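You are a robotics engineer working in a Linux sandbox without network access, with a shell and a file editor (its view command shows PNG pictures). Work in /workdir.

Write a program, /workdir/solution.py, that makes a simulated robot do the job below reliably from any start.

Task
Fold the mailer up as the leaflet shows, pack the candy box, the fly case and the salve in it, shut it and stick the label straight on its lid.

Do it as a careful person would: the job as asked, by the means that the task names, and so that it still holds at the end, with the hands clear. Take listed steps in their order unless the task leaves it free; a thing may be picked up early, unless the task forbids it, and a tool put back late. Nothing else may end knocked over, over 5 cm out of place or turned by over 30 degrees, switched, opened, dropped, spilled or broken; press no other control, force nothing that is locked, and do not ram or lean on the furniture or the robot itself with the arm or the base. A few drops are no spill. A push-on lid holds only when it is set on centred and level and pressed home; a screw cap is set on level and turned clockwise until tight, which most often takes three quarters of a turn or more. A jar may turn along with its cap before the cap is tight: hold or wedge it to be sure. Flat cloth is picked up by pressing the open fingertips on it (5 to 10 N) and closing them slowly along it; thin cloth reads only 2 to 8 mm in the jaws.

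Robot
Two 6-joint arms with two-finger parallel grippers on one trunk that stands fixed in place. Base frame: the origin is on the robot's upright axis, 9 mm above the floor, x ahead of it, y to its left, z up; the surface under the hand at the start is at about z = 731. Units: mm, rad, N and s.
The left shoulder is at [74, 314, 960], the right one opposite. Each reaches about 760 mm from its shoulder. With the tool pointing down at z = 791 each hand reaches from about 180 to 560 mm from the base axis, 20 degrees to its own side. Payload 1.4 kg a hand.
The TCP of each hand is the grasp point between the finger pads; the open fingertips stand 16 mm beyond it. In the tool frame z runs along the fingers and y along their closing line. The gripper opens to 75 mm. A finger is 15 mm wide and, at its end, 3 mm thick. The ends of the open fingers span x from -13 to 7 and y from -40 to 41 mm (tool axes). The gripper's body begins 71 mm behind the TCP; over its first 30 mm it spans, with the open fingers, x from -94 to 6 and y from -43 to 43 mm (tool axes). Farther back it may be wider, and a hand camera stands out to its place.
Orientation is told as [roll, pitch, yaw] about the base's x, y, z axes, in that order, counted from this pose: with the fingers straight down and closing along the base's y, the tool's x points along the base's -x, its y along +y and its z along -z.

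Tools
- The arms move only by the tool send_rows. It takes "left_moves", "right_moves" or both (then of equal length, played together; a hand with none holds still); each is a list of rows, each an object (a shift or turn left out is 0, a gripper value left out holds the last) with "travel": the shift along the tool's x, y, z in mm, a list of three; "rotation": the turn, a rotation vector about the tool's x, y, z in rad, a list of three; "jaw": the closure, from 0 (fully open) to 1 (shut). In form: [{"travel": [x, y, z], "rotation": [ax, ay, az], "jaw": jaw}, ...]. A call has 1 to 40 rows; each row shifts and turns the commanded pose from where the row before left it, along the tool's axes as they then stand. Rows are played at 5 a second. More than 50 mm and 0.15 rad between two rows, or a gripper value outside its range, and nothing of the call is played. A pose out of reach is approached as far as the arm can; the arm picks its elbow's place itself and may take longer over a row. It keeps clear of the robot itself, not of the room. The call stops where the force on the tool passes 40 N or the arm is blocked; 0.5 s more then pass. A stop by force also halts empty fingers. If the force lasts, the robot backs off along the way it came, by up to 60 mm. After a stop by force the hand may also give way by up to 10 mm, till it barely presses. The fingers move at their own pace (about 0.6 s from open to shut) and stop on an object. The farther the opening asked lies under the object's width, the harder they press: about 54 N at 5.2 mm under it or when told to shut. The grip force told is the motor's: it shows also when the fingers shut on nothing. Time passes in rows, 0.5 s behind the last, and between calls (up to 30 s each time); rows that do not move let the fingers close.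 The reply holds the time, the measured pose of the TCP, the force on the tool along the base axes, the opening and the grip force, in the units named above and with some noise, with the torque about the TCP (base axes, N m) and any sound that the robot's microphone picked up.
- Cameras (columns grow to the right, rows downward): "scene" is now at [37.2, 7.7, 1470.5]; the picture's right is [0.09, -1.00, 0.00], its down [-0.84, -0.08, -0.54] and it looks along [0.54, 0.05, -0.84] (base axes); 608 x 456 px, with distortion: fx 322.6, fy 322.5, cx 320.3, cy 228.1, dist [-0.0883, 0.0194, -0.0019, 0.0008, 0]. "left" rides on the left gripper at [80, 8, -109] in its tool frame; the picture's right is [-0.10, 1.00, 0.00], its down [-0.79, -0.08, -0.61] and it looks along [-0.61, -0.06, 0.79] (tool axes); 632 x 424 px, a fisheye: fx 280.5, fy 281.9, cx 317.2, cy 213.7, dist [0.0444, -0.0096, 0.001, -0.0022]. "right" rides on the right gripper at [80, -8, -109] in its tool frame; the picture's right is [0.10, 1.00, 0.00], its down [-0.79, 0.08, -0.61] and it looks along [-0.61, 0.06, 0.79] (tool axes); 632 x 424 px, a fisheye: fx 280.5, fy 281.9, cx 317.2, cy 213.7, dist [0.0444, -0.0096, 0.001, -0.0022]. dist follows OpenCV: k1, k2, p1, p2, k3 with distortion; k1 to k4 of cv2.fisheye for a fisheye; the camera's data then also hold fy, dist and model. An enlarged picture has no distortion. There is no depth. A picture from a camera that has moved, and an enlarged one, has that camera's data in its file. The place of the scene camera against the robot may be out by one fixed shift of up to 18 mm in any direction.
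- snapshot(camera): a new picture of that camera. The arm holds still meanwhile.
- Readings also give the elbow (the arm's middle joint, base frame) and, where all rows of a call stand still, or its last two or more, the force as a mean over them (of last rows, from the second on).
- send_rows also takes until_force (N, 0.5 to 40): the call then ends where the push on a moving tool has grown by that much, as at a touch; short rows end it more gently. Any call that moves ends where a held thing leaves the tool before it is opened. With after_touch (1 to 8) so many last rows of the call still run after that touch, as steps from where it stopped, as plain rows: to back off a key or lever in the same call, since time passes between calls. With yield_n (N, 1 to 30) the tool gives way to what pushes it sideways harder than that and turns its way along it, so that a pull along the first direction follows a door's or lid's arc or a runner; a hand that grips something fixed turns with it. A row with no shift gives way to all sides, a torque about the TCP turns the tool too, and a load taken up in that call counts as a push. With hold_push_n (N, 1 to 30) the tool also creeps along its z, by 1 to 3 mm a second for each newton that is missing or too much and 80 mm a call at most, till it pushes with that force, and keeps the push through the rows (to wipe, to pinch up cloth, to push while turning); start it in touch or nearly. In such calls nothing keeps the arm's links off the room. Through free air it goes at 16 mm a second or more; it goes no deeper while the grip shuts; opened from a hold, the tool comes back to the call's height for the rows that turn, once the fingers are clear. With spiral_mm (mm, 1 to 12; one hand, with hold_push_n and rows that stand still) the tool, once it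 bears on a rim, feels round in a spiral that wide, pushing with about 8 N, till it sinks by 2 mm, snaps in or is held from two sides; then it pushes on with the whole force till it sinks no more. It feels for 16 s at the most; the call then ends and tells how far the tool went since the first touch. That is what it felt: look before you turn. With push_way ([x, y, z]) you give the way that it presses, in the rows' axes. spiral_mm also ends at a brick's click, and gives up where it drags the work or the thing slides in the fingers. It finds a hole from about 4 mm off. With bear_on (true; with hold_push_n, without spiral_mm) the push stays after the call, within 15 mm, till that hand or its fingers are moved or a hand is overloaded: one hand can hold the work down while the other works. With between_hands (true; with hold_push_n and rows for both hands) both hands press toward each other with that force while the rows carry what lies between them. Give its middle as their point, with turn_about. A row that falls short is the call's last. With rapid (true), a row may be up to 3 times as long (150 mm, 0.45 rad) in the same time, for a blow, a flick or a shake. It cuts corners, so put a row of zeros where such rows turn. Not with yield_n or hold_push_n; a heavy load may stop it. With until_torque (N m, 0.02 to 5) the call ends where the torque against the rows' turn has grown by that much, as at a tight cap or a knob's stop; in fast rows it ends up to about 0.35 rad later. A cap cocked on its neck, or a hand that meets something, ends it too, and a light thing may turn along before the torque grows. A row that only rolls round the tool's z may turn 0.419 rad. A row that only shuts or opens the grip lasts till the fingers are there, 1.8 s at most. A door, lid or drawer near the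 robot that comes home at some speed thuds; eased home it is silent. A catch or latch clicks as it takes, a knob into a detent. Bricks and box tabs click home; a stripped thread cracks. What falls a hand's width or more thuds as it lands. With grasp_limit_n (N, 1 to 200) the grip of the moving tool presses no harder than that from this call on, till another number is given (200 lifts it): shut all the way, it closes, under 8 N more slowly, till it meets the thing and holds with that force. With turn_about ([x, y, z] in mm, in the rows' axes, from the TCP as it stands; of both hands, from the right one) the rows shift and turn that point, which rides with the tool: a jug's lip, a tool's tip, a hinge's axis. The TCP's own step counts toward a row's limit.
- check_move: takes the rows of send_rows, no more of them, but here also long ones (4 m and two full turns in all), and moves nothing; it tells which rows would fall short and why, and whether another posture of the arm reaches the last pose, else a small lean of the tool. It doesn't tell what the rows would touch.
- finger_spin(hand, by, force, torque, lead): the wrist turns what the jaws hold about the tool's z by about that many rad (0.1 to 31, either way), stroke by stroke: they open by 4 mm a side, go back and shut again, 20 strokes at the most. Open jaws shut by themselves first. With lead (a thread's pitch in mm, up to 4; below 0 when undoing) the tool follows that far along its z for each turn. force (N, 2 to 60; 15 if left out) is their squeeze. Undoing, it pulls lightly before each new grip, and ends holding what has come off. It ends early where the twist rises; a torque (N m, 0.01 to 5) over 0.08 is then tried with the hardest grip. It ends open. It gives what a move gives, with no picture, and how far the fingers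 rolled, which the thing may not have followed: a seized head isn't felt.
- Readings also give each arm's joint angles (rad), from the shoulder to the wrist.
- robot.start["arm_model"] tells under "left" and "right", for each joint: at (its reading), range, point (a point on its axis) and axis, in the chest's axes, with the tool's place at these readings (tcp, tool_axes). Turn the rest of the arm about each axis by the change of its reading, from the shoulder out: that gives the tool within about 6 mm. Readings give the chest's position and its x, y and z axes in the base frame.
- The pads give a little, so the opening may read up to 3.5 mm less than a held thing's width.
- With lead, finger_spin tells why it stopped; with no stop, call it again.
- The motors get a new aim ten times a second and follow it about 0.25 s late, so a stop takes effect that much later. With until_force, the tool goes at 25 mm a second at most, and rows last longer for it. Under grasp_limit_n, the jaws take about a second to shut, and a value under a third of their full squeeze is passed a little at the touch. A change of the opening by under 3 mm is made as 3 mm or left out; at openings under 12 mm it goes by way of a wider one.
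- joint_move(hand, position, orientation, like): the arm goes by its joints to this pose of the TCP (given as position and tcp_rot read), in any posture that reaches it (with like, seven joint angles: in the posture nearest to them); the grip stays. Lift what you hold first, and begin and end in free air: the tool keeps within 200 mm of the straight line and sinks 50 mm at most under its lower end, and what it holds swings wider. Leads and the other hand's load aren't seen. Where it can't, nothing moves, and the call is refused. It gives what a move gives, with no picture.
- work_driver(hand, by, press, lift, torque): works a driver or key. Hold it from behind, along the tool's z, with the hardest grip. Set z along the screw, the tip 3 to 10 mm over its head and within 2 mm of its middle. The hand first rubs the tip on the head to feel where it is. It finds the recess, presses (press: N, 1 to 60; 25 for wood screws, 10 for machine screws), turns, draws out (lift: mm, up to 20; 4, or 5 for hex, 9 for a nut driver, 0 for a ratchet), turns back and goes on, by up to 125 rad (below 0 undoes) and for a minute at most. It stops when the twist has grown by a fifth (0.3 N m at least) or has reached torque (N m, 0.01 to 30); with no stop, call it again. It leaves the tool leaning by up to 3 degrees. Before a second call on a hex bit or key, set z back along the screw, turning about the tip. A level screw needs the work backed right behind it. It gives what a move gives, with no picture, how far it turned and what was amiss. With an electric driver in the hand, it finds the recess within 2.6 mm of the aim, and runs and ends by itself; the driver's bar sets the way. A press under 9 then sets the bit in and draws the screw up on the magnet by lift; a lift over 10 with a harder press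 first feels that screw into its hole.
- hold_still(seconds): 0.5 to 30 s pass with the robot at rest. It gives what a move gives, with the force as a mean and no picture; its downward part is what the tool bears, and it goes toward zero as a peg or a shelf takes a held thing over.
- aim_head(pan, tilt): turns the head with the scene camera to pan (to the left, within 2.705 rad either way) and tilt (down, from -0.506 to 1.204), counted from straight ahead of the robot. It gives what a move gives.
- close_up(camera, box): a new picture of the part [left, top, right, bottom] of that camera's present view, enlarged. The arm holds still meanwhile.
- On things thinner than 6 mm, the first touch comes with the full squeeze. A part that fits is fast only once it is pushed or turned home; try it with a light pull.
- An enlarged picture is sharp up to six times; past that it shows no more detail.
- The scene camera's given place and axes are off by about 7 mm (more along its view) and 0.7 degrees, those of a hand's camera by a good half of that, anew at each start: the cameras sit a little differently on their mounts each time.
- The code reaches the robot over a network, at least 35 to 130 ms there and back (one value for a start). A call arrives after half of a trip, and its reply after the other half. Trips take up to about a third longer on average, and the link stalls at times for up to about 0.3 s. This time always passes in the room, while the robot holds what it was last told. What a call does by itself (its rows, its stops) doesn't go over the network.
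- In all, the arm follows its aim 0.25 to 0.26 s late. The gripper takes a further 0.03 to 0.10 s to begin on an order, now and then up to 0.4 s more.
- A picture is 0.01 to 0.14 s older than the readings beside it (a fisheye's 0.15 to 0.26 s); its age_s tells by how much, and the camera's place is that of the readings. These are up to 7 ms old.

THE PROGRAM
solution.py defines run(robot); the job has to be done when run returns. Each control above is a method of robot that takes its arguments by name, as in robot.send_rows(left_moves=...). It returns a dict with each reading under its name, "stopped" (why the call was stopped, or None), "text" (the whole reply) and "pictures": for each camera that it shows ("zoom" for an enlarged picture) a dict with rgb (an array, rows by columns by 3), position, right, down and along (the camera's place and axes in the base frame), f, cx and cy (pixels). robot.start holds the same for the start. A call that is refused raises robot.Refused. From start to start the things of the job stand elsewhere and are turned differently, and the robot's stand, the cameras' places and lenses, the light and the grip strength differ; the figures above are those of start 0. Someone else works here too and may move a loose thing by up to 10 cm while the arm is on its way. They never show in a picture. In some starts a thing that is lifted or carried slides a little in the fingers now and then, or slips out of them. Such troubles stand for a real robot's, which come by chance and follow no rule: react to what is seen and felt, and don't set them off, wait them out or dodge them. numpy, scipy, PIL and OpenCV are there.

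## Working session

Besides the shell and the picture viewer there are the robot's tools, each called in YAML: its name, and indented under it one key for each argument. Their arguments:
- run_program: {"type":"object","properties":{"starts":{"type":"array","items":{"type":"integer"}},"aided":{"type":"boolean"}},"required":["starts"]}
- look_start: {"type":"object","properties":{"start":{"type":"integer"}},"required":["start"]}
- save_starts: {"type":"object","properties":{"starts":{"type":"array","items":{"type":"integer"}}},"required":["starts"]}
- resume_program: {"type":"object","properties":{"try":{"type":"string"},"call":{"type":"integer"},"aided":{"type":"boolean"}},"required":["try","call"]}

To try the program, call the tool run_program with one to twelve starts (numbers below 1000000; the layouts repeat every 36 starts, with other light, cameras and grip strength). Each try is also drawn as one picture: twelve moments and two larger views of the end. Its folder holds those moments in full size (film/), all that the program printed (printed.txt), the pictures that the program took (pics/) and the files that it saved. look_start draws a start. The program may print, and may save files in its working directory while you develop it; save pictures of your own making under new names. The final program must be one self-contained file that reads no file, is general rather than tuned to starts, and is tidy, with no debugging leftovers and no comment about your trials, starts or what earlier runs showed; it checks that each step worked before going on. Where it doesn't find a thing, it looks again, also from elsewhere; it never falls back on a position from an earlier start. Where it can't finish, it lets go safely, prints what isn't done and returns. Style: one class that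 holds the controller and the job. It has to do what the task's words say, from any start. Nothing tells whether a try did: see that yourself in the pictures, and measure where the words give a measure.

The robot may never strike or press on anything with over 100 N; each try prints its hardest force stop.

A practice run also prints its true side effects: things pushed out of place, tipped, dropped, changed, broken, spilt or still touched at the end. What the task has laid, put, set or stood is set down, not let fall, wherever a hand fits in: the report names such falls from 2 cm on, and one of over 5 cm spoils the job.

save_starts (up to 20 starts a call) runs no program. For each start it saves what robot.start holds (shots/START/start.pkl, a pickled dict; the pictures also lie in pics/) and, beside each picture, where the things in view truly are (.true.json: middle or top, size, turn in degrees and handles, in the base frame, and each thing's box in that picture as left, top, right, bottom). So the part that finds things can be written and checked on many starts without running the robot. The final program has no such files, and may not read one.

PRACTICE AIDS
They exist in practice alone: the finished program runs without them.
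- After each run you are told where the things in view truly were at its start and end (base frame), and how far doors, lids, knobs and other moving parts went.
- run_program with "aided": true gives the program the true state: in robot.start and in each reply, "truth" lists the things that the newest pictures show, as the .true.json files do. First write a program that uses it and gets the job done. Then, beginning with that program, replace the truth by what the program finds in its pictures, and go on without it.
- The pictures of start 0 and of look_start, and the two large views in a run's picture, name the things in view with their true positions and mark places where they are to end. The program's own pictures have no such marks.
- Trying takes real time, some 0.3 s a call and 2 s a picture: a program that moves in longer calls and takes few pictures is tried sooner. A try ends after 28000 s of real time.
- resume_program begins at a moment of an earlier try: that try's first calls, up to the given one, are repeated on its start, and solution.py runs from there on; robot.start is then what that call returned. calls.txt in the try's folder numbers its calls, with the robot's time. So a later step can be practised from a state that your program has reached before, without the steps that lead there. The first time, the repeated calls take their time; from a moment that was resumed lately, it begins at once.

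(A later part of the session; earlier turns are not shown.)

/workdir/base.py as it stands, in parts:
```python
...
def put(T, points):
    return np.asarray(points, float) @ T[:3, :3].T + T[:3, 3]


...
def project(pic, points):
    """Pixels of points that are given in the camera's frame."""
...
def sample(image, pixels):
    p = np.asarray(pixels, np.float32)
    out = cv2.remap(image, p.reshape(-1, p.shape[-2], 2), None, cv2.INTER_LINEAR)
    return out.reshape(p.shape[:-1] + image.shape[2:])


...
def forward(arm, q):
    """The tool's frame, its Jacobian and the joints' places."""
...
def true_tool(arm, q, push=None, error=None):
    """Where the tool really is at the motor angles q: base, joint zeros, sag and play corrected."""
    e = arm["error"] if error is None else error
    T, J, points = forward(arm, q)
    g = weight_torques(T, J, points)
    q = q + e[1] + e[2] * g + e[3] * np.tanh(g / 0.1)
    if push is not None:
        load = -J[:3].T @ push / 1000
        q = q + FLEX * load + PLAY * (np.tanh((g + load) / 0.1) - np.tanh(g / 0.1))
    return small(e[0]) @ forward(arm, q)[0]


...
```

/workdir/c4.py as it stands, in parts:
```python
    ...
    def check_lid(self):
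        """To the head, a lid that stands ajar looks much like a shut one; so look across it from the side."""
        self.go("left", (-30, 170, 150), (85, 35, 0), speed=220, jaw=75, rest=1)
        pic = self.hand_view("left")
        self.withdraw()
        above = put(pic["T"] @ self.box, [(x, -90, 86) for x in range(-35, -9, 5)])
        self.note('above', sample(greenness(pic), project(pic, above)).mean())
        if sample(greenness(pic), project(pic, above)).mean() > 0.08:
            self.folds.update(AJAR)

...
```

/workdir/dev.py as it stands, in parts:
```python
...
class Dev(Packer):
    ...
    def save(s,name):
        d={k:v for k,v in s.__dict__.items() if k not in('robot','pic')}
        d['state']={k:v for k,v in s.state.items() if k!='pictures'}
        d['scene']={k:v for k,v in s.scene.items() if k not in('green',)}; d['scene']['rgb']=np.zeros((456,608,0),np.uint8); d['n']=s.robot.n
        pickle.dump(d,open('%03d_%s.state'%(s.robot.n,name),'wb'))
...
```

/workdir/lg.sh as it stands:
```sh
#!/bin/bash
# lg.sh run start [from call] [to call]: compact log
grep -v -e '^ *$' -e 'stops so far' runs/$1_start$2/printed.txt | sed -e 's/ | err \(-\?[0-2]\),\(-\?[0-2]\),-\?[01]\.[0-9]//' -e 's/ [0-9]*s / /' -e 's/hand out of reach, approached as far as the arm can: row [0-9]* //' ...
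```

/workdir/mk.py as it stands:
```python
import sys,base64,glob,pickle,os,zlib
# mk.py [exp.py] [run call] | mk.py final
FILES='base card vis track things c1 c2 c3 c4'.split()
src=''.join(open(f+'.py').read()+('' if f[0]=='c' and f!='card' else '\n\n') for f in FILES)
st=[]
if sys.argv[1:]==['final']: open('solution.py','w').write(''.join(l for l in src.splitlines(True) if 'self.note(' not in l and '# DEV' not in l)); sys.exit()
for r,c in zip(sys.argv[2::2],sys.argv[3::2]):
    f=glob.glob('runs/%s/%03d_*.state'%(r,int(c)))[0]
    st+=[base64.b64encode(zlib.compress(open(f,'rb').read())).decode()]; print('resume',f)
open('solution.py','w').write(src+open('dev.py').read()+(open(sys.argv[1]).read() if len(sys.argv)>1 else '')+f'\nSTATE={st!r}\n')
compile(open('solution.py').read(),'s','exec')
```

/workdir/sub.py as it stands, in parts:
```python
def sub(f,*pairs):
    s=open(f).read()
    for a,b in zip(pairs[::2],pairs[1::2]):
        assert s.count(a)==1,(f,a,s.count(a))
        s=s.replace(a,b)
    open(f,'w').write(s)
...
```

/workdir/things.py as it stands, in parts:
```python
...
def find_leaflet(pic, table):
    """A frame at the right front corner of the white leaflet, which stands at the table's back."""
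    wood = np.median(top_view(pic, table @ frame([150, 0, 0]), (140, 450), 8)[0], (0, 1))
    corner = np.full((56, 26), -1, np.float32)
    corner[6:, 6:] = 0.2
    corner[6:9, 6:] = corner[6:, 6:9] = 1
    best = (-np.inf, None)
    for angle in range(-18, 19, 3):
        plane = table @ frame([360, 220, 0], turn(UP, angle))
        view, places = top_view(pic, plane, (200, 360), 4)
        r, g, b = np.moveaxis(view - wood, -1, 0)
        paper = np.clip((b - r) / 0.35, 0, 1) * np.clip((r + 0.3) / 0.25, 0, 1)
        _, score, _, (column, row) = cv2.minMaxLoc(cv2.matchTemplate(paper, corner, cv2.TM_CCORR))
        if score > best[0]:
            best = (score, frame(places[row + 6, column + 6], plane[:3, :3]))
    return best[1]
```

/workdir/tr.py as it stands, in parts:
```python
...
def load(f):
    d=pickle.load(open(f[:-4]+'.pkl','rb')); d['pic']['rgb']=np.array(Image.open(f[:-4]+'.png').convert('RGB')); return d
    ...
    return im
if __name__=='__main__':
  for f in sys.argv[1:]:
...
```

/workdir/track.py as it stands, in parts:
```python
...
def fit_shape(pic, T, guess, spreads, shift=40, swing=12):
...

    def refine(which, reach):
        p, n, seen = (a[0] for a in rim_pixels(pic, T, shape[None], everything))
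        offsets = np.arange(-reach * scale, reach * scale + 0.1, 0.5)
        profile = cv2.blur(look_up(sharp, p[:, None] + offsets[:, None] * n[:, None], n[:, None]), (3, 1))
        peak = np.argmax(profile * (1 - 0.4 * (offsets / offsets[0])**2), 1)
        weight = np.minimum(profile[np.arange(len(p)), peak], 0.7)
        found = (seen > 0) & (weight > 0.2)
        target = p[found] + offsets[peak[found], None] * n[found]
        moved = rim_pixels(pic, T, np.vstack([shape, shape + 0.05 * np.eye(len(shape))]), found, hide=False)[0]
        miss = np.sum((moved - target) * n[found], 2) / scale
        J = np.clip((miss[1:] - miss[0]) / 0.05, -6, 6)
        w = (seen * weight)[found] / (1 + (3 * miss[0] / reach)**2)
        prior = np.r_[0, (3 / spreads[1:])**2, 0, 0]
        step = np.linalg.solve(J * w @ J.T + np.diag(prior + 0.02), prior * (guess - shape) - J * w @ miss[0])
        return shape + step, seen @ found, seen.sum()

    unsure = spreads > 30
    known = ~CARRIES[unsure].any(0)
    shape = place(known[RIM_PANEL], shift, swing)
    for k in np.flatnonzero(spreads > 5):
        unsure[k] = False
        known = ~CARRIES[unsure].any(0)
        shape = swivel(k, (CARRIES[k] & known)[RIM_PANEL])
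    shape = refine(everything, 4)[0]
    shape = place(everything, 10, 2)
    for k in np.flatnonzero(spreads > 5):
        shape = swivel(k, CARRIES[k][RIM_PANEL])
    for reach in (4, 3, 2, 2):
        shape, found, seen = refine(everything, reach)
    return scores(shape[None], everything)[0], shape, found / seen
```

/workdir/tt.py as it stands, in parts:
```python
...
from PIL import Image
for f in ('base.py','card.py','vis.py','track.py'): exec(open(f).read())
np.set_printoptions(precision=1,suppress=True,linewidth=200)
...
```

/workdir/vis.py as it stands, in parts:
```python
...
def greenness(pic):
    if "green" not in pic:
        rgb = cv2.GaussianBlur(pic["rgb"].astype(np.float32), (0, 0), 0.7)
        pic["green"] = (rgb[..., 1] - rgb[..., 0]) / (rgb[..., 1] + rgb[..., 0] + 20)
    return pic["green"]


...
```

View /workdir/runs/099_start136/film.png

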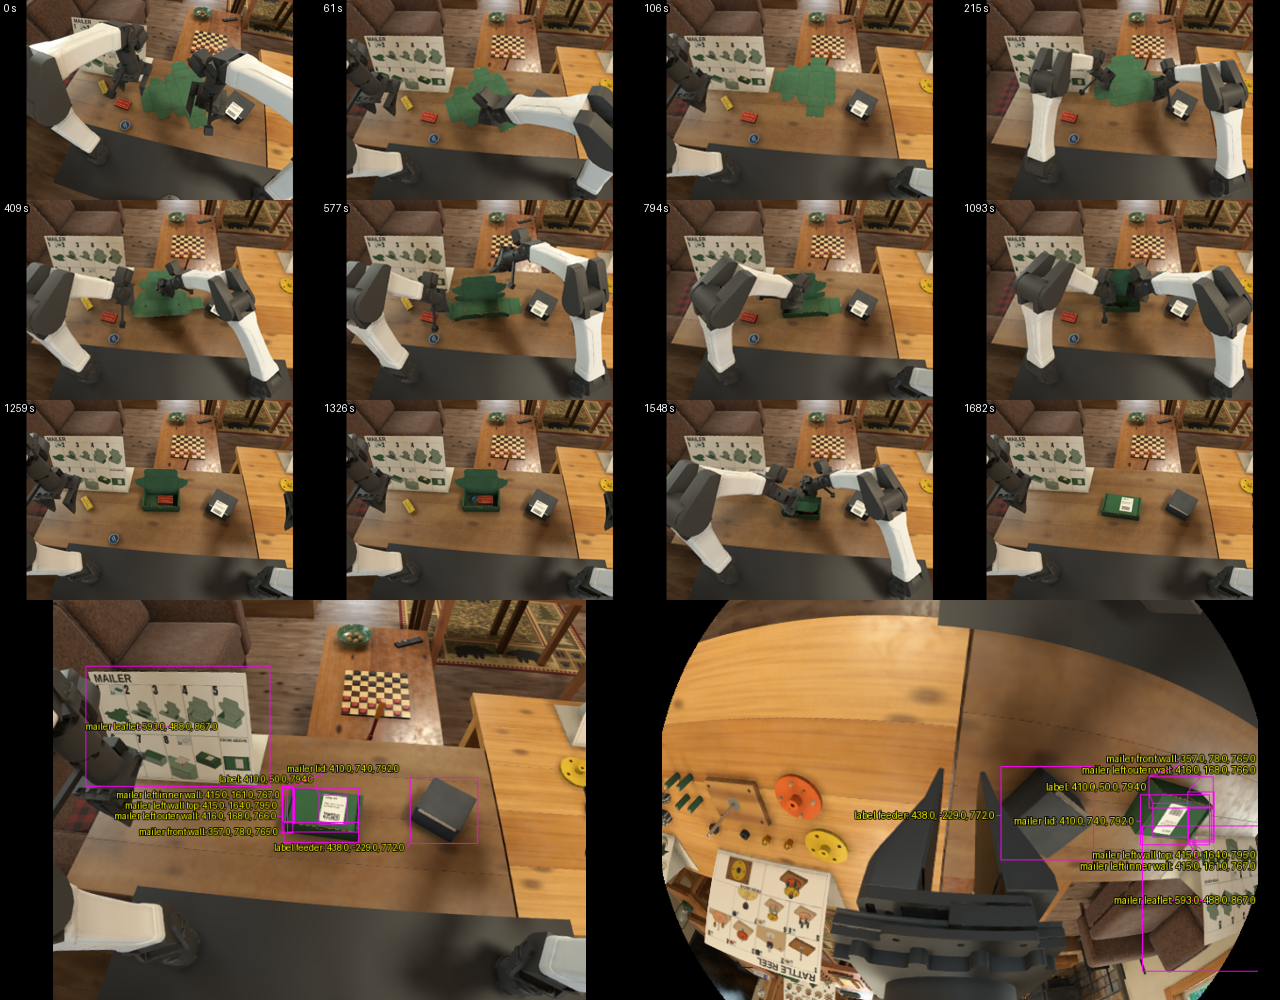

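```bash
cd /workdir && grep -H -E "STOP|  ! |REFUSED" runs/099_*/printed.txt | grep -v "heard: click" | sed 's/runs.099_start//; s/.printed.txt//' | cut -c1-210 | head -70; grep -h "above" runs/099_*/printed.txt | tr '\n' ' '; ./lg.sh 099 136 | grep -v stroke | sed -n '1,24p;48,75p' | cut -c1-150
```

```text
109:  ! 252 the right forearm leant on something, up to 4 N
109:  STOP 475 ['seat_tab:1369', 'go:889', 'move:769', 'play:1977'] stopped in row 4 (right hand): the held thing left the tool; the commanded pose is now the measured one
113:  STOP 508 ['pull_side:1327', 'go:889', 'move:769', 'play:1977'] stopped in row 1 (left hand): the force on the tool passed its limit at 40 N (the readings are from after the stop); the
113:  STOP 561 ['seat_tab:1369', 'go:889', 'move:769', 'play:1977'] stopped in row 3 (right hand): the held thing left the tool; the commanded pose is now the measured one
118:  ! 136 left hand out of reach, approached as far as the arm can: row 14 (row 14: the arm would meet the robot's body; short by 3.0 mm and 0.07 rad)
118:  ! 142 left hand out of reach, approached as far as the arm can: row 2 (row 2: joint 4 at its end (1 is at the shoulder); short by 32.0 mm and 0.0 rad)
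118:  ! 143 left hand out of reach, approached as far as the arm can: row 1 (row 1: joint 4 at its end (1 is at the shoulder); short by 11.0 mm and 0.035 rad)
118:  ! 283 the right forearm leant on something, up to 4 N
118:  STOP 543 ['seat_tab:1366', 'go:889', 'move:769', 'play:1977'] stopped in row 5 (left hand): the force on the tool passed its limit at 40 N (the readings are from after the stop); the
126:  STOP 111 ['slide:1471', 'rub:932', 'move:769', 'play:1977'] stopped in row 4 (left hand): the force on the tool passed its limit at 40 N (the readings are from after the stop); the
126:  STOP 409 ['seat_tab:1369', 'go:889', 'move:769', 'play:1977'] stopped in row 4 (left hand): the held thing left the tool; the commanded pose is now the measured one
130:  ! 88 right hand out of reach, approached as far as the arm can: row 1 (row 1: the arm would meet the robot's body; short by 7.0 mm and 0.0 rad)
130:  ! 89 right hand out of reach, approached as far as the arm can: row 1 (row 1: the arm would meet the robot's body; short by 9.0 mm and 0.0 rad)
130:  ! 90 right hand out of reach, approached as far as the arm can: row 1 (row 1: the arm would meet the robot's body; short by 18.0 mm and 0.07 rad)
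130:  ! 103 left hand out of reach, approached as far as the arm can: row 4 (row 4: the arm would meet the robot's body; short by 4.0 mm and 0.0 rad)
130:  ! 104 left hand out of reach, approached as far as the arm can: row 1 (row 1: the arm would meet the robot's body; short by 10.0 mm and 0.035 rad)
130:  STOP 402 ['seat_tab:1366', 'go:889', 'move:769', 'play:1977'] stopped in row 3 (left hand): the held thing left the tool; the commanded pose is now the measured one
130:  STOP 405 ['seat_tab:1369', 'go:889', 'move:769', 'play:1977'] stopped in row 4 (left hand): the held thing left the tool; the commanded pose is now the measured one
134:  STOP 314 ['seat_tab:1369', 'go:889', 'move:769', 'play:1977'] stopped in row 2 (left hand): the held thing left the tool; the commanded pose is now the measured one
134:  ! 688 left hand out of reach, approached as far as the arm can: row 3 (row 3: the arm would meet the robot's body; short by 20.0 mm and 0.07 rad)
135:  ! 310 right hand out of reach, approached as far as the arm can: row 7 (row 7: the arm would meet the robot's body; short by 9.0 mm and 0.035 rad)
135:  ! 341 right hand out of reach, approached as far as the arm can: row 7 (row 7: the arm would meet the robot's body; short by 13.0 mm and 0.035 rad)
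135:  ! 364 right hand out of reach, approached as far as the arm can: row 7 (row 7: the arm would meet the robot's body; short by 14.0 mm and 0.052 rad)
135:  ! 383 right hand out of reach, approached as far as the arm can: row 6 (row 6: the arm would meet the robot's body; short by 5.0 mm and 0.017 rad)
135:  STOP 630 ['seat_tab:1370', 'go:889', 'move:769', 'play:1977'] stopped in row 3 (right hand): the held thing left the tool; the commanded pose is now the measured one
135:  STOP 682 ['seat_tab:1366', 'go:889', 'move:769', 'play:1977'] stopped in row 3 (right hand): the held thing left the tool; the commanded pose is now the measured one
136:  ! 697 left hand out of reach, approached as far as the arm can: row 2 (row 2: the arm would meet the robot's body; short by 11.0 mm and 0.0 rad)
136:  ! 698 left hand out of reach, approached as far as the arm can: row 1 (row 1: the arm would meet the robot's body; short by 18.0 mm and 0.0 rad)
136:  ! 699 left hand out of reach, approached as far as the arm can: row 1 (row 1: the arm would meet the robot's body; short by 22.0 mm and 0.017 rad)
136:  ! 700 left hand out of reach, approached as far as the arm can: row 1 (row 1: the arm would meet the robot's body; short by 21.0 mm and 0.0 rad)
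136:  ! 701 left hand out of reach, approached as far as the arm can: row 1 (row 1: the arm would meet the robot's body; short by 19.0 mm and 0.0 rad)
136:  ! 702 left hand out of reach, approached as far as the arm can: row 1 (row 1: the arm would meet the robot's body; short by 18.0 mm and 0.0 rad)
136:  ! 703 left hand out of reach, approached as far as the arm can: row 1 (row 1: the arm would meet the robot's body; short by 38.0 mm and 0.122 rad)
136:  ! 706 left hand out of reach, approached as far as the arm can: row 17 (row 17: joint 4 at its end (1 is at the shoulder); short by 6.0 mm and 0.035 rad)
136:  ! 707 left hand out of reach, approached as far as the arm can: row 1 (row 1: joint 4 at its end (1 is at the shoulder); short by 8.0 mm and 0.052 rad)
136:  ! 708 left hand out of reach, approached as far as the arm can: row 1 (row 1: joint 4 at its end (1 is at the shoulder); short by 8.0 mm and 0.052 rad)
136:  ! 709 left hand out of reach, approached as far as the arm can: row 1 (row 1: joint 4 at its end (1 is at the shoulder); short by 8.0 mm and 0.052 rad)
136:  ! 710 left hand out of reach, approached as far as the arm can: row 1 (row 1: joint 4 at its end (1 is at the shoulder); short by 8.0 mm and 0.052 rad)
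136:  ! 711 left hand out of reach, approached as far as the arm can: row 1 (row 1: joint 4 at its end (1 is at the shoulder); short by 8.0 mm and 0.052 rad)
141:  STOP 498 ['seat_tab:1366', 'go:889', 'move:769', 'play:1977'] stopped in row 3 (right hand): the held thing left the tool; the commanded pose is now the measured one
141:  ! 608 left hand out of reach, approached as far as the arm can: row 1 (row 1: the arm would meet the robot's body; short by 5.0 mm and 0.017 rad)
141:  ! 679 left hand out of reach, approached as far as the arm can: row 3 (row 3: the arm would meet the robot's body; short by 19.0 mm and 0.07 rad)
164:  ! 105 left hand out of reach, approached as far as the arm can: row 2 (row 2: the arm would meet the robot's body; short by 14.0 mm and 0.017 rad)
164:  ! 106 left hand out of reach, approached as far as the arm can: row 1 (row 1: the arm would meet the robot's body; short by 6.0 mm and 0.017 rad)
164:  ! 306 the right forearm leant on something, up to 4 N
164:  STOP 331 ['pull_side:1327', 'go:889', 'move:769', 'play:1977'] stopped in row 1 (right hand): the force on the tool passed its limit at 40 N (the readings are from after the stop); th
164:  ! 575 left hand out of reach, approached as far as the arm can: row 10 (row 10: the arm would meet the robot's body; short by 24.0 mm and 0.0 rad)
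  # above -0.0052062552   # above 0.027493196   # above -0.16052713   # above -0.16437934   # above -0.17177673   # above -0.15906292   # above -0.11816555   # above -0.16846494   # above -0.040516365   # above -0.07081265   # above -0.16409826   # above -0.03610579 [39 look] at 483,11,117
  # left cal 10 [-1.4 -0.5  1.  -0.8] 0.51 0.4
[71 look] at 483,11,117
  # right cal 9 [-0.7 -0.5  1.  -0.6] 0.44 0.1
  # recentre [ 19.   17.4 -11.7] [20.1 14.6 -0.9]
[92 slide] at 575,16,121
[104 slide] at 585,6,89
[116 slide] at 585,18,65
[128 slide] at 579,17,41
[140 slide] at 577,40,25
[152 slide] at 570,44,20
[164 slide] at 565,44,19
[176 slide] at 560,39,18
[188 slide] at 462,68,19
[200 slide] at 432,70,13
[212 slide] at 426,71,11
[224 slide] at 422,72,9
[236 slide] at 421,72,9
[248 slide] at 420,72,8
[261 raise_inner_l] Lt=10~0 Li=64~75 at 420,72,8
  # first -29 -5
[274 crease_wall_-] F=25~26 Lt=11~0 Li=64~76 at 418,76,8
  # first 50 -11
[287 crease_wall_1] B~19 Lt=11~-0 Li=64~75 at 418,81,9
  # hand sees candy box False [0. 0.] 0
[671 mid] B=89~89 Rfe~90 Rbe~90 Rt~90 at 449,85,3
[678 pack_c] at 449,84,3
  # hand sees salve True [-2.  -0.2] 0
[689 pack_s] at 449,84,3
  # hand sees salve True [1.2 1. ] 0
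  ! 697 left (row 2: the arm would meet the robot's body; short by 11.0 mm and 0.0 rad)
  ! 698 left (row 1: the arm would meet the robot's body; short by 18.0 mm and 0.0 rad)
  ! 699 left (row 1: the arm would meet the robot's body; short by 22.0 mm and 0.017 rad)
  ! 700 left (row 1: the arm would meet the robot's body; short by 21.0 mm and 0.0 rad)
  ! 701 left (row 1: the arm would meet the robot's body; short by 19.0 mm and 0.0 rad)
  ! 702 left (row 1: the arm would meet the robot's body; short by 18.0 mm and 0.0 rad)
  ! 703 left (row 1: the arm would meet the robot's body; short by 38.0 mm and 0.122 rad)
  ! 706 left (row 17: joint 4 at its end (1 is at the shoulder); short by 6.0 mm and 0.035 rad)
  ! 707 left (row 1: joint 4 at its end (1 is at the shoulder); short by 8.0 mm and 0.052 rad)
  ! 708 left (row 1: joint 4 at its end (1 is at the shoulder); short by 8.0 mm and 0.052 rad)
  ! 709 left (row 1: joint 4 at its end (1 is at the shoulder); short by 8.0 mm and 0.052 rad)
  ! 710 left (row 1: joint 4 at its end (1 is at the shoulder); short by 8.0 mm and 0.052 rad)
  ! 711 left (row 1: joint 4 at its end (1 is at the shoulder); short by 8.0 mm and 0.052 rad)
[714 pack_s] at 449,84,3
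  # drag salve [226.8 291.4] [80  0] (100, 20, -20)
[732 drag_s] at 449,84,3
  # hand sees salve True [-1.   0.2] 0
[746 mid] at 449,84,3
[756 pack_s] at 448,84,4
  # drag fly case [408.6 492.1] [-20 -20] (0, 0, 20)
[770 drag_f] at 448,84,4
  # hand sees fly case True [2.3 3.4] -1
```

```bash
cd /workdir && for p in 109:252 118:283 164:306 113:508 164:331 126:111 118:543; do awk -v n=${p#*:} '$1>=n-2 && $1<=n' runs/099_start${p%:*}/trace.txt | cut -c1-170; echo; done; cat > /tmp/ab.py <<'E'
exec(open('tr.py').read().split("if __name__")[0])
fs=[sorted(glob.glob(d+'/v_*hand_l.png'),key=lambda f:int(f.split('v_')[1].split('_')[0]))[-1] for d in sorted(glob.glob('runs/099_*'))]+sorted(glob.glob('runs/097*/v_*hand_l.png'))[:2]
ims=[]
for f in fs:
    d=load(f); pic=d['pic']; g=lambda P:sample(greenness(pic),project(pic,put(pic['T']@d['box'],P))).mean()
    xs=range(-35,-9,5)
    print(f[5:],'above %.2f lid %.2f wall %.2f'%(g([(x,-90,86) for x in xs]),g([(x,20,58) for x in xs]),g([(x,95,30) for x in xs])),'grip %.2f'%np.median(greenness(pic)[360:400,280:360]))
    im=pic['rgb'].copy()
    for q in project(pic,put(pic['T']@d['box'],[(x,-90,86) for x in xs])): cv2.circle(im,tuple(int(v) for v in q),1,(255,0,255),-1)
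    ims.append(im[60:280,220:420])
Image.fromarray(np.vstack([np.hstack(ims[:7]),np.hstack(ims[7:14])])).save('a.png')
E
rm -f a.png; python3 /tmp/ab.py
```

```text
250 reach_behind_lid:5 L 60,168,229 e 0,-2,-1 F 3,0,2 w0.0 | 
251 reach_behind_lid:5 L 125,53,161 e -2,-2,1 F -5,3,-0 w0.0 | 
252 nudge_walls:4 L 67,63,186 e 15,5,2 F 7,1,-0 w0.0 | B=91 lid=0

281 reach_behind_lid:5 L 57,171,218 e -3,1,-3 F -4,1,-1 w0.0 | 
282 reach_behind_lid:5 L 144,55,153 e -1,0,3 F -4,2,0 w0.0 | 
283 nudge_walls:4 L 69,63,186 e 17,5,1 F 6,0,1 w0.0 | B=90

304 reach_behind_lid:5 L 58,169,229 e -2,-1,-1 F -2,1,2 w0.0 | 
305 reach_behind_lid:5 L 124,54,159 e -4,-1,-1 F -4,1,-0 w0.0 | 
306 nudge_walls:4 L 66,62,187 e 14,4,3 F 7,2,1 w0.0 | B=92 lid=0 yaw=5

507 pull_side:9 R 0,137,85 e 0,1,-3 F 4,-2,-2 w2.0 | Rt=34 Ri=-0

330 pull_side:9 L -4,137,89 e -4,1,0 F 4,-1,0 w2.1 | Lbe=89 Lo=54 Li=20

109 rub:9 L -97,119,7 e 2,-3,8 F 6,-1,2 w0.0  R -103,123,4 e 6,2,6 F -2,-2,3 w0.0 | y=-106 yaw=267
110 rub:9 L -124,90,7 e 4,-7,9 F 5,-2,3 w0.0  R -75,143,4 e 8,1,5 F -4,-2,7 w0.0 | x=579 y=-108 yaw=-84

541 seat_tab:9 R 3,77,28 e 3,3,3 F -4,4,2 w36.0 | Ro=87 Rt=65 Ri=83
542 seat_tab:9 R 5,83,25 e 5,2,3 F 3,-3,0 w23.2 | Ro=89 Rt=70 Ri=92

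099_start109/v_702_hand_l.png above -0.01 lid 0.21 wall 0.21 grip -0.04
099_start110/v_734_hand_l.png above 0.03 lid 0.21 wall 0.24 grip -0.01
099_start113/v_747_hand_l.png above -0.16 lid 0.21 wall 0.22 grip -0.02
099_start118/v_822_hand_l.png above -0.16 lid 0.20 wall 0.20 grip -0.03
099_start126/v_775_hand_l.png above -0.17 lid 0.20 wall 0.19 grip -0.02
099_start130/v_783_hand_l.png above -0.16 lid 0.22 wall 0.23 grip -0.01
099_start134/v_755_hand_l.png above -0.12 lid 0.22 wall 0.22 grip -0.01
099_start135/v_900_hand_l.png above -0.17 lid 0.21 wall 0.22 grip -0.03
099_start136/v_901_hand_l.png above -0.04 lid 0.22 wall 0.23 grip -0.01
099_start139/v_759_hand_l.png above -0.07 lid 0.21 wall 0.20 grip -0.03
099_start141/v_738_hand_l.png above -0.16 lid 0.21 wall 0.21 grip -0.03
099_start164/v_767_hand_l.png above -0.04 lid 0.20 wall 0.19 grip -0.05
097_start96/v_786_hand_l.png above 0.18 lid 0.24 wall 0.23 grip -0.03
097_start96/v_820_hand_l.png above 0.19 lid 0.22 wall 0.23 grip -0.05
```

View /workdir/a.png

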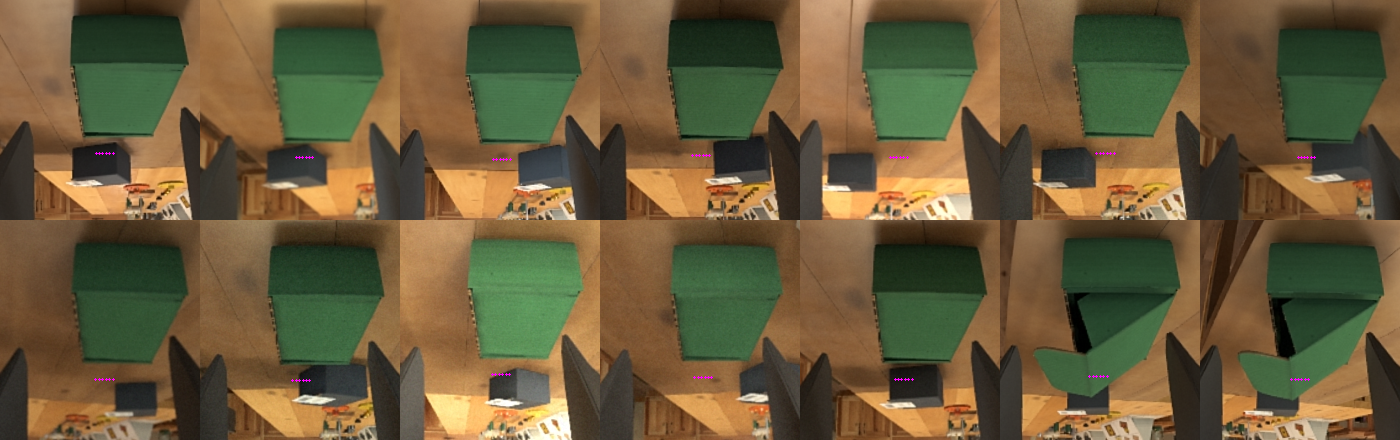

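```bash
cd /workdir && sed -i 's/project(pic, above)).mean() > 0.08:/project(pic, above)).mean() > 0.12:/' c4.py && python3 mk.py final && cat > lint.py <<'E'
import ast,re,builtins,collections
src=open('solution.py').read(); t=ast.parse(src)
words=collections.Counter(re.findall(r'[A-Za-z_]\w*',src))
for n in ast.walk(t):
    if isinstance(n,(ast.FunctionDef,ast.ClassDef)) and words[n.name]<2: print('unused def',n.name)
    if isinstance(n,ast.FunctionDef):
        st={x.id for x in ast.walk(n) if isinstance(x,ast.Name) and isinstance(x.ctx,ast.Store)}|{a.arg for a in n.args.args}
        ld={x.id for x in ast.walk(n) if isinstance(x,ast.Name) and isinstance(x.ctx,ast.Load)}
        if st-ld-{'_'}: print('unused in',n.name,st-ld-{'_'})
st={x.id for x in ast.walk(t) if isinstance(x,ast.Name) and isinstance(x.ctx,ast.Store)}|{x.arg for x in ast.walk(t) if isinstance(x,ast.arg)}|{x.name for x in ast.walk(t) if isinstance(x,(ast.FunctionDef,ast.ClassDef,ast.ExceptHandler))}|{x.asname or x.name for x in ast.walk(t) if isinstance(x,ast.alias)}
ld={x.id for x in ast.walk(t) if isinstance(x,ast.Name) and isinstance(x.ctx,ast.Load)}
print('undefined',ld-st-set(dir(builtins))); print('unused const',[n for n in st if n and n.isupper() and n not in ld])
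print('long',[i+1 for i,l in enumerate(src.split('\n')) if len(l)>120],'blank3',len(re.findall(r'\n{4,}',src)), re.findall(r'truth|open\(|pickle|note\b|DEV|print\(',src))
exec(compile(src,'s','exec'),{})
E
python3 lint.py; head -30 solution.py; grep -n -B3 -A2 -E "^# (The|Seeing|Frames)[a-z' ]*$" solution.py | cut -c1-90 | head -70; wc solution.py
```

```text
unused in arm_balls {'J'}
unused in find_leaflet {'g'}
unused def run
unused in refine {'which'}
unused def __init__
undefined set()
unused const []
long [] blank3 0 ['print(', 'print(']
"""Fold the mailer up, pack the three things in it, shut it and label it.

The head's camera finds the flat blank, and each hand's camera calibrates its soft arm against it. Every fold is made
with one hand holding the card and the other bending it past its place, as it springs back. After each step the hands
move aside and a model of the hinged panels is fitted to a new picture; a step that has not worked is done again.

Lengths are in mm, forces in N, and folds and tilts in degrees. A frame is a 4 x 4 matrix.
"""
import re
from contextlib import suppress
from functools import partial
from itertools import product

import cv2
import numpy as np
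from scipy.optimize import least_squares
from scipy.spatial import cKDTree
from scipy.spatial.transform import Rotation as Rot

# Frames and cameras

UP = np.array([0, 0, 1.0])
DOWN = np.diag([-1.0, 1.0, -1.0])  # The tool's axes with the fingers straight down.


def unit(v):
    v = np.asarray(v, float)
    return v / np.linalg.norm(v, axis=-1, keepdims=True)


17-from scipy.spatial import cKDTree
18-from scipy.spatial.transform import Rotation as Rot
19-
20:# Frames and cameras
21-
22-UP = np.array([0, 0, 1.0])
--
96-    return out.reshape(p.shape[:-1] + image.shape[2:])
97-
98-
99:# The arms' model
100-
101-HANDS = ("left", "right")
--
194-    return balls
195-
196-
197:# The blank's model
198-
199-def across(x, angle):
--
239-    (209.5, 76.7), (241, 76.7), (248.5, 75.2), (255, 71), (259.3, 64.5), (260.8, 56.7)
240-
241-
242:# Seeing the flat blank
243-
244-def along_edges(polygon, spacing=5.0):
--
331-    return np.array(tips)
332-
333-
334:# Seeing the folded mailer
335-
336-NAMES = list(PANELS)
--
499-    return scores(shape[None], everything)[0], shape, found / seen
500-
501-
502:# Seeing the other things
503-
504-# For each thing: the length and width of its patch, the height at which the patch's m
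--
585-    return best[1]
586-
587-
588:# The job
589-
590-# For each joint: how far friction leaves it behind (rad), and its motor's stiffness (
 1897 12933 98428 solution.py
```

```bash
cd /workdir && cat > /tmp/p.py <<'E'
import sys; sys.path.insert(0,'.')
from sub import *
sub('base.py','''    T, J, points = forward(arm, q)
    hub =''','''    T, _, points = forward(arm, q)
    hub =''')
sub('things.py','r, g, b = np.moveaxis(view - wood','r, _, b = np.moveaxis(view - wood')
sub('track.py','def refine(which, reach):','def refine(reach):','refine(everything, 4)','refine(4)','refine(everything, reach)','refine(reach)')
E
python3 /tmp/p.py; python3 tr.py runs/095_start96/v_{2,3}*.png 2>&1 | diff - /tmp/tr_before.txt; python3 mk.py final; python3 lint.py; mkdir -p old/v100; cp base.py card.py vis.py track.py things.py c?.py solution.py old/v100/; md5sum solution.py; python3 -c "
print([(s,s%36) for s in (219,256,294,331,368,405,443,480,517,554,591,628)])"
```

```text
unused def run
unused def __init__
undefined set()
unused const []
long [] blank3 0 ['print(', 'print(']
066ded41929b5477b95bc8726fb340ad  solution.py
[(219, 3), (256, 4), (294, 6), (331, 7), (368, 8), (405, 9), (443, 11), (480, 12), (517, 13), (554, 14), (591, 15), (628, 16)]
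```

run_program:
  starts: [219,256,294,331,368,405,443,480,517,554,591,628]
  aided: false

```text
start 219: the program ran to its end; ended at 1494 s after 819 calls; force stops 2, the hardest at 52 N; side effects: none; picture: runs/100_start219/film.png
truly, at the start (base frame, mm): mailer middle [372.0, 61.0, 739.0], turned -98.0 degrees; candy box middle [373.0, 482.0, 746.0], turned 21.0 degrees; mailer inside top [376.0, 61.0, 741.0], turned -98.0 degrees; fly case middle [251.0, 395.0, 746.0], turned -74.0 degrees; salve middle [270.0, 281.0, 746.0], turned -98.0 degrees; label middle [517.0, -245.0, 813.0], turned -83.0 degrees; mailer front wall middle [293.0, 72.0, 739.0], turned to 0.0 degrees (shut 90.0, open 0.0); mailer right front ear middle [278.0, -39.0, 739.0], turned to -0.0 degrees (shut 90.0, open 0.0); mailer left front ear middle [309.0, 184.0, 739.0], turned to -0.0 degrees (shut 90.0, open 0.0); mailer left inner wall middle [398.0, 246.0, 739.0], turned to -0.0 degrees (shut 90.0, open 0.0); mailer left wall top middle [394.0, 215.0, 739.0], turned to -0.0 degrees (shut 90.0, open 0.0); mailer right outer wall middle [355.0, -60.0, 739.0], turned to -0.0 degrees (shut 90.0, open 0.0); mailer left outer wall middle [389.0, 182.0, 739.0], turned to -0.0 degrees (shut 90.0, open 0.0); mailer right wall top middle [350.0, -92.0, 739.0], turned to -0.0 degrees (shut 90.0, open 0.0); mailer right inner wall middle [346.0, -123.0, 739.0], turned to -0.0 degrees (shut 90.0, open 0.0); mailer back wall middle [452.0, 50.0, 739.0], turned to -0.0 degrees (shut 90.0, open 0.0)
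truly, at the end (base frame, mm): mailer middle [481.0, 47.0, 739.0], turned -90.0 degrees; label middle [480.0, 27.0, 797.0], turned -91.0 degrees; mailer leaflet middle [554.0, 493.0, 871.0], turned -82.0 degrees; mailer left front ear middle [452.0, 137.0, 767.0], turned to 89.4 degrees (shut 90.0, open 0.0); mailer left wall top middle [481.0, 137.0, 798.0], turned to 82.1 degrees (shut 90.0, open 0.0); mailer left outer wall middle [481.0, 140.0, 769.0], turned to 89.6 degrees (shut 90.0, open 0.0); mailer left inner wall middle [481.0, 133.0, 770.0], turned to 97.1 degrees (shut 90.0, open 0.0); mailer left lid wing middle [482.0, 127.0, 774.0], turned to 95.7 degrees (shut 90.0, open 0.0); label feeder middle [563.0, -239.0, 775.0], turned -83.0 degrees
truly, parts that move: mailer front wall turns from 90 (shut) to 0 (open) degrees: 0 at the start, 0 to 152.3 on the way, 89.3 at the end; mailer right front ear turns from 90 (shut) to 0 (open) degrees: -0 at the start, -49.2 to 161.6 on the way, 89.4 at the end; mailer left front ear turns from 90 (shut) to 0 (open) degrees: -0 at the start, -49.2 to 158.3 on the way, 89.4 at the end; mailer left inner wall turns from 90 (shut) to 0 (open) degrees: -0 at the start, -0 to 133.2 on the way, 97.1 at the end; mailer left wall top turns from 90 (shut) to 0 (open) degrees: -0 at the start, -0 to 94.6 on the way, 82.1 at the end; mailer right outer wall turns from 90 (shut) to 0 (open) degrees: -0 at the start, -0 to 90.5 on the way, 89.5 at the end; mailer left outer wall turns from 90 (shut) to 0 (open) degrees: -0 at the start, -0.1 to 90.5 on the way, 89.6 at the end; mailer right wall top turns from 90 (shut) to 0 (open) degrees: -0 at the start, -0 to 105.1 on the way, 90.1 at the end
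The mailer is folded, packed, shut and labelled.

start 256: the program ran to its end; ended at 1346 s after 799 calls; force stops 1, the hardest at 40 N; side effects: none; picture: runs/100_start256/film.png
truly, at the start (base frame, mm): mailer middle [414.0, 31.0, 741.0], turned -102.0 degrees; candy box middle [530.0, 332.0, 748.0], turned 128.0 degrees; mailer inside top [418.0, 30.0, 742.0], turned -102.0 degrees; fly case middle [339.0, 345.0, 748.0], turned -138.0 degrees; salve middle [320.0, 243.0, 748.0], turned 101.0 degrees; label middle [468.0, -217.0, 815.0], turned -122.0 degrees; mailer left front ear middle [359.0, 157.0, 741.0], turned to -0.0 degrees (shut 90.0, open 0.0); mailer left inner wall middle [452.0, 214.0, 741.0], turned to -0.0 degrees (shut 90.0, open 0.0); mailer left wall top middle [445.0, 183.0, 741.0], turned to -0.0 degrees (shut 90.0, open 0.0); mailer left outer wall middle [439.0, 151.0, 741.0], turned to -0.0 degrees (shut 90.0, open 0.0); mailer front wall middle [336.0, 47.0, 741.0], turned to 0.0 degrees (shut 90.0, open 0.0); label feeder middle [506.0, -241.0, 777.0], turned -122.0 degrees; mailer left back ear middle [514.0, 126.0, 741.0], turned to 0.0 degrees (shut 90.0, open 0.0); mailer right inner wall middle [377.0, -151.0, 741.0], turned to -0.0 degrees (shut 90.0, open 0.0); mailer right wall top middle [383.0, -120.0, 741.0], turned to -0.0 degrees (shut 90.0, open 0.0); mailer back wall middle [493.0, 15.0, 741.0], turned to -0.0 degrees (shut 90.0, open 0.0)
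truly, at the end (base frame, mm): mailer middle [440.0, 64.0, 741.0], turned -87.0 degrees; label middle [442.0, 42.0, 798.0], turned -86.0 degrees; mailer left wall top middle [435.0, 154.0, 799.0], turned to 83.8 degrees (shut 90.0, open 0.0); mailer left front ear middle [405.0, 152.0, 769.0], turned to 89.4 degrees (shut 90.0, open 0.0); mailer left outer wall middle [434.0, 157.0, 770.0], turned to 89.5 degrees (shut 90.0, open 0.0); label feeder middle [506.0, -241.0, 777.0], turned -122.0 degrees; mailer left inner wall middle [435.0, 150.0, 771.0], turned to 95.5 degrees (shut 90.0, open 0.0); mailer left lid wing middle [436.0, 144.0, 775.0], turned to 94.4 degrees (shut 90.0, open 0.0); mailer front wall middle [388.0, 61.0, 770.0], turned to 89.3 degrees (shut 90.0, open 0.0); mailer tuck flap middle [391.0, 61.0, 769.0], turned to 88.0 degrees (shut 90.0, open 0.0); mailer lid middle [440.0, 64.0, 796.0], turned to 91.5 degrees (shut 90.0, open 0.0)
truly, parts that move: mailer left front ear turns from 90 (shut) to 0 (open) degrees: -0 at the start, -31.8 to 153.2 on the way, 89.4 at the end; mailer left inner wall turns from 90 (shut) to 0 (open) degrees: -0 at the start, -0 to 134.3 on the way, 95.5 at the end; mailer left wall top turns from 90 (shut) to 0 (open) degrees: -0 at the start, -0 to 93.9 on the way, 83.8 at the end; mailer left outer wall turns from 90 (shut) to 0 (open) degrees: -0 at the start, -0 to 90.5 on the way, 89.5 at the end; mailer front wall turns from 90 (shut) to 0 (open) degrees: 0 at the start, 0 to 147.9 on the way, 89.3 at the end; mailer left back ear turns from 90 (shut) to 0 (open) degrees: 0 at the start, -22.1 to 160.2 on the way, 89.5 at the end; mailer right inner wall turns from 90 (shut) to 0 (open) degrees: -0 at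 the start, -0 to 127.4 on the way, 91.4 at the end; mailer right wall top turns from 90 (shut) to 0 (open) degrees: -0 at the start, -0 to 92.9 on the way, 87.9 at the end
The mailer is folded, packed, shut and labelled.

start 294: the program ran to its end; ended at 1392 s after 801 calls; force stops 0; side effects: none; picture: runs/100_start294/film.png
truly, at the start (base frame, mm): mailer middle [468.0, -123.0, 746.0], turned -98.0 degrees; candy box middle [623.0, 237.0, 753.0], turned -91.0 degrees; mailer inside top [472.0, -123.0, 747.0], turned -98.0 degrees; fly case middle [500.0, 245.0, 753.0], turned -75.0 degrees; salve middle [618.0, 113.0, 753.0], turned 170.0 degrees; label middle [567.0, -363.0, 819.0], turned -132.0 degrees; mailer right inner wall middle [441.0, -307.0, 746.0], turned to -0.0 degrees (shut 90.0, open 0.0); mailer right wall top middle [446.0, -276.0, 746.0], turned to -0.0 degrees (shut 90.0, open 0.0); mailer right front ear middle [374.0, -223.0, 746.0], turned to -0.0 degrees (shut 90.0, open 0.0); mailer right outer wall middle [451.0, -244.0, 746.0], turned to -0.0 degrees (shut 90.0, open 0.0); label feeder middle [600.0, -394.0, 782.0], turned -132.0 degrees; mailer right back ear middle [530.0, -245.0, 746.0], turned to 0.0 degrees (shut 90.0, open 0.0)
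truly, at the end (base frame, mm): mailer middle [459.0, 27.0, 746.0], turned -94.0 degrees; label middle [459.0, 5.0, 803.0], turned -94.0 degrees; mailer left front ear middle [435.0, 118.0, 774.0], turned to 89.4 degrees (shut 90.0, open 0.0); mailer left wall top middle [465.0, 117.0, 804.0], turned to 85.7 degrees (shut 90.0, open 0.0); mailer left outer wall middle [465.0, 120.0, 775.0], turned to 89.5 degrees (shut 90.0, open 0.0); mailer left inner wall middle [465.0, 113.0, 776.0], turned to 93.5 degrees (shut 90.0, open 0.0); label feeder middle [600.0, -394.0, 782.0], turned -132.0 degrees; mailer left lid wing middle [465.0, 107.0, 780.0], turned to 94.3 degrees (shut 90.0, open 0.0)
truly, parts that move: mailer right inner wall turns from 90 (shut) to 0 (open) degrees: -0 at the start, -0 to 125.1 on the way, 90.9 at the end; mailer right wall top turns from 90 (shut) to 0 (open) degrees: -0 at the start, -0 to 94.1 on the way, 88.4 at the end; mailer right front ear turns from 90 (shut) to 0 (open) degrees: -0 at the start, -49.9 to 163 on the way, 89.4 at the end; mailer right outer wall turns from 90 (shut) to 0 (open) degrees: -0 at the start, -0 to 90.5 on the way, 89.5 at the end; mailer right back ear turns from 90 (shut) to 0 (open) degrees: 0 at the start, -36.6 to 172 on the way, 89.5 at the end; mailer front wall turns from 90 (shut) to 0 (open) degrees: 0 at the start, 0 to 152.5 on the way, 89.3 at the end; mailer left front ear turns from 90 (shut) to 0 (open) degrees: -0 at the start, -49.9 to 155.5 on the way, 89.4 at the end; mailer left outer wall turns from 90 (shut) to 0 (open) degrees: -0 at the start, -0 to 90.5 on the way, 89.5 at the end
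The mailer is folded, packed, shut and labelled.

start 331: the program ran to its end; ended at 1365 s after 800 calls; force stops 0; side effects: none; picture: runs/100_start331/film.png
truly, at the start (base frame, mm): mailer middle [339.0, 132.0, 734.0], turned -94.0 degrees; candy box middle [433.0, 466.0, 741.0], turned -62.0 degrees; mailer inside top [343.0, 132.0, 736.0], turned -94.0 degrees; fly case middle [376.0, 590.0, 741.0], turned -144.0 degrees; salve middle [272.0, 436.0, 741.0], turned 0.0 degrees; label middle [607.0, -137.0, 808.0], turned -65.0 degrees; mailer right front ear middle [253.0, 25.0, 734.0], turned to -0.0 degrees (shut 90.0, open 0.0); mailer right outer wall middle [331.0, 10.0, 734.0], turned to -0.0 degrees (shut 90.0, open 0.0); mailer right wall top middle [329.0, -22.0, 734.0], turned to -0.0 degrees (shut 90.0, open 0.0); mailer left inner wall middle [351.0, 318.0, 734.0], turned to -0.0 degrees (shut 90.0, open 0.0); mailer right inner wall middle [327.0, -54.0, 734.0], turned to 0.0 degrees (shut 90.0, open 0.0); mailer left wall top middle [349.0, 287.0, 734.0], turned to -0.0 degrees (shut 90.0, open 0.0); mailer front wall middle [259.0, 137.0, 734.0], turned to 0.0 degrees (shut 90.0, open 0.0); mailer left front ear middle [267.0, 249.0, 734.0], turned to -0.0 degrees (shut 90.0, open 0.0); mailer left outer wall middle [347.0, 254.0, 734.0], turned to -0.0 degrees (shut 90.0, open 0.0); mailer right back ear middle [411.0, 15.0, 734.0], turned to 0.0 degrees (shut 90.0, open 0.0)
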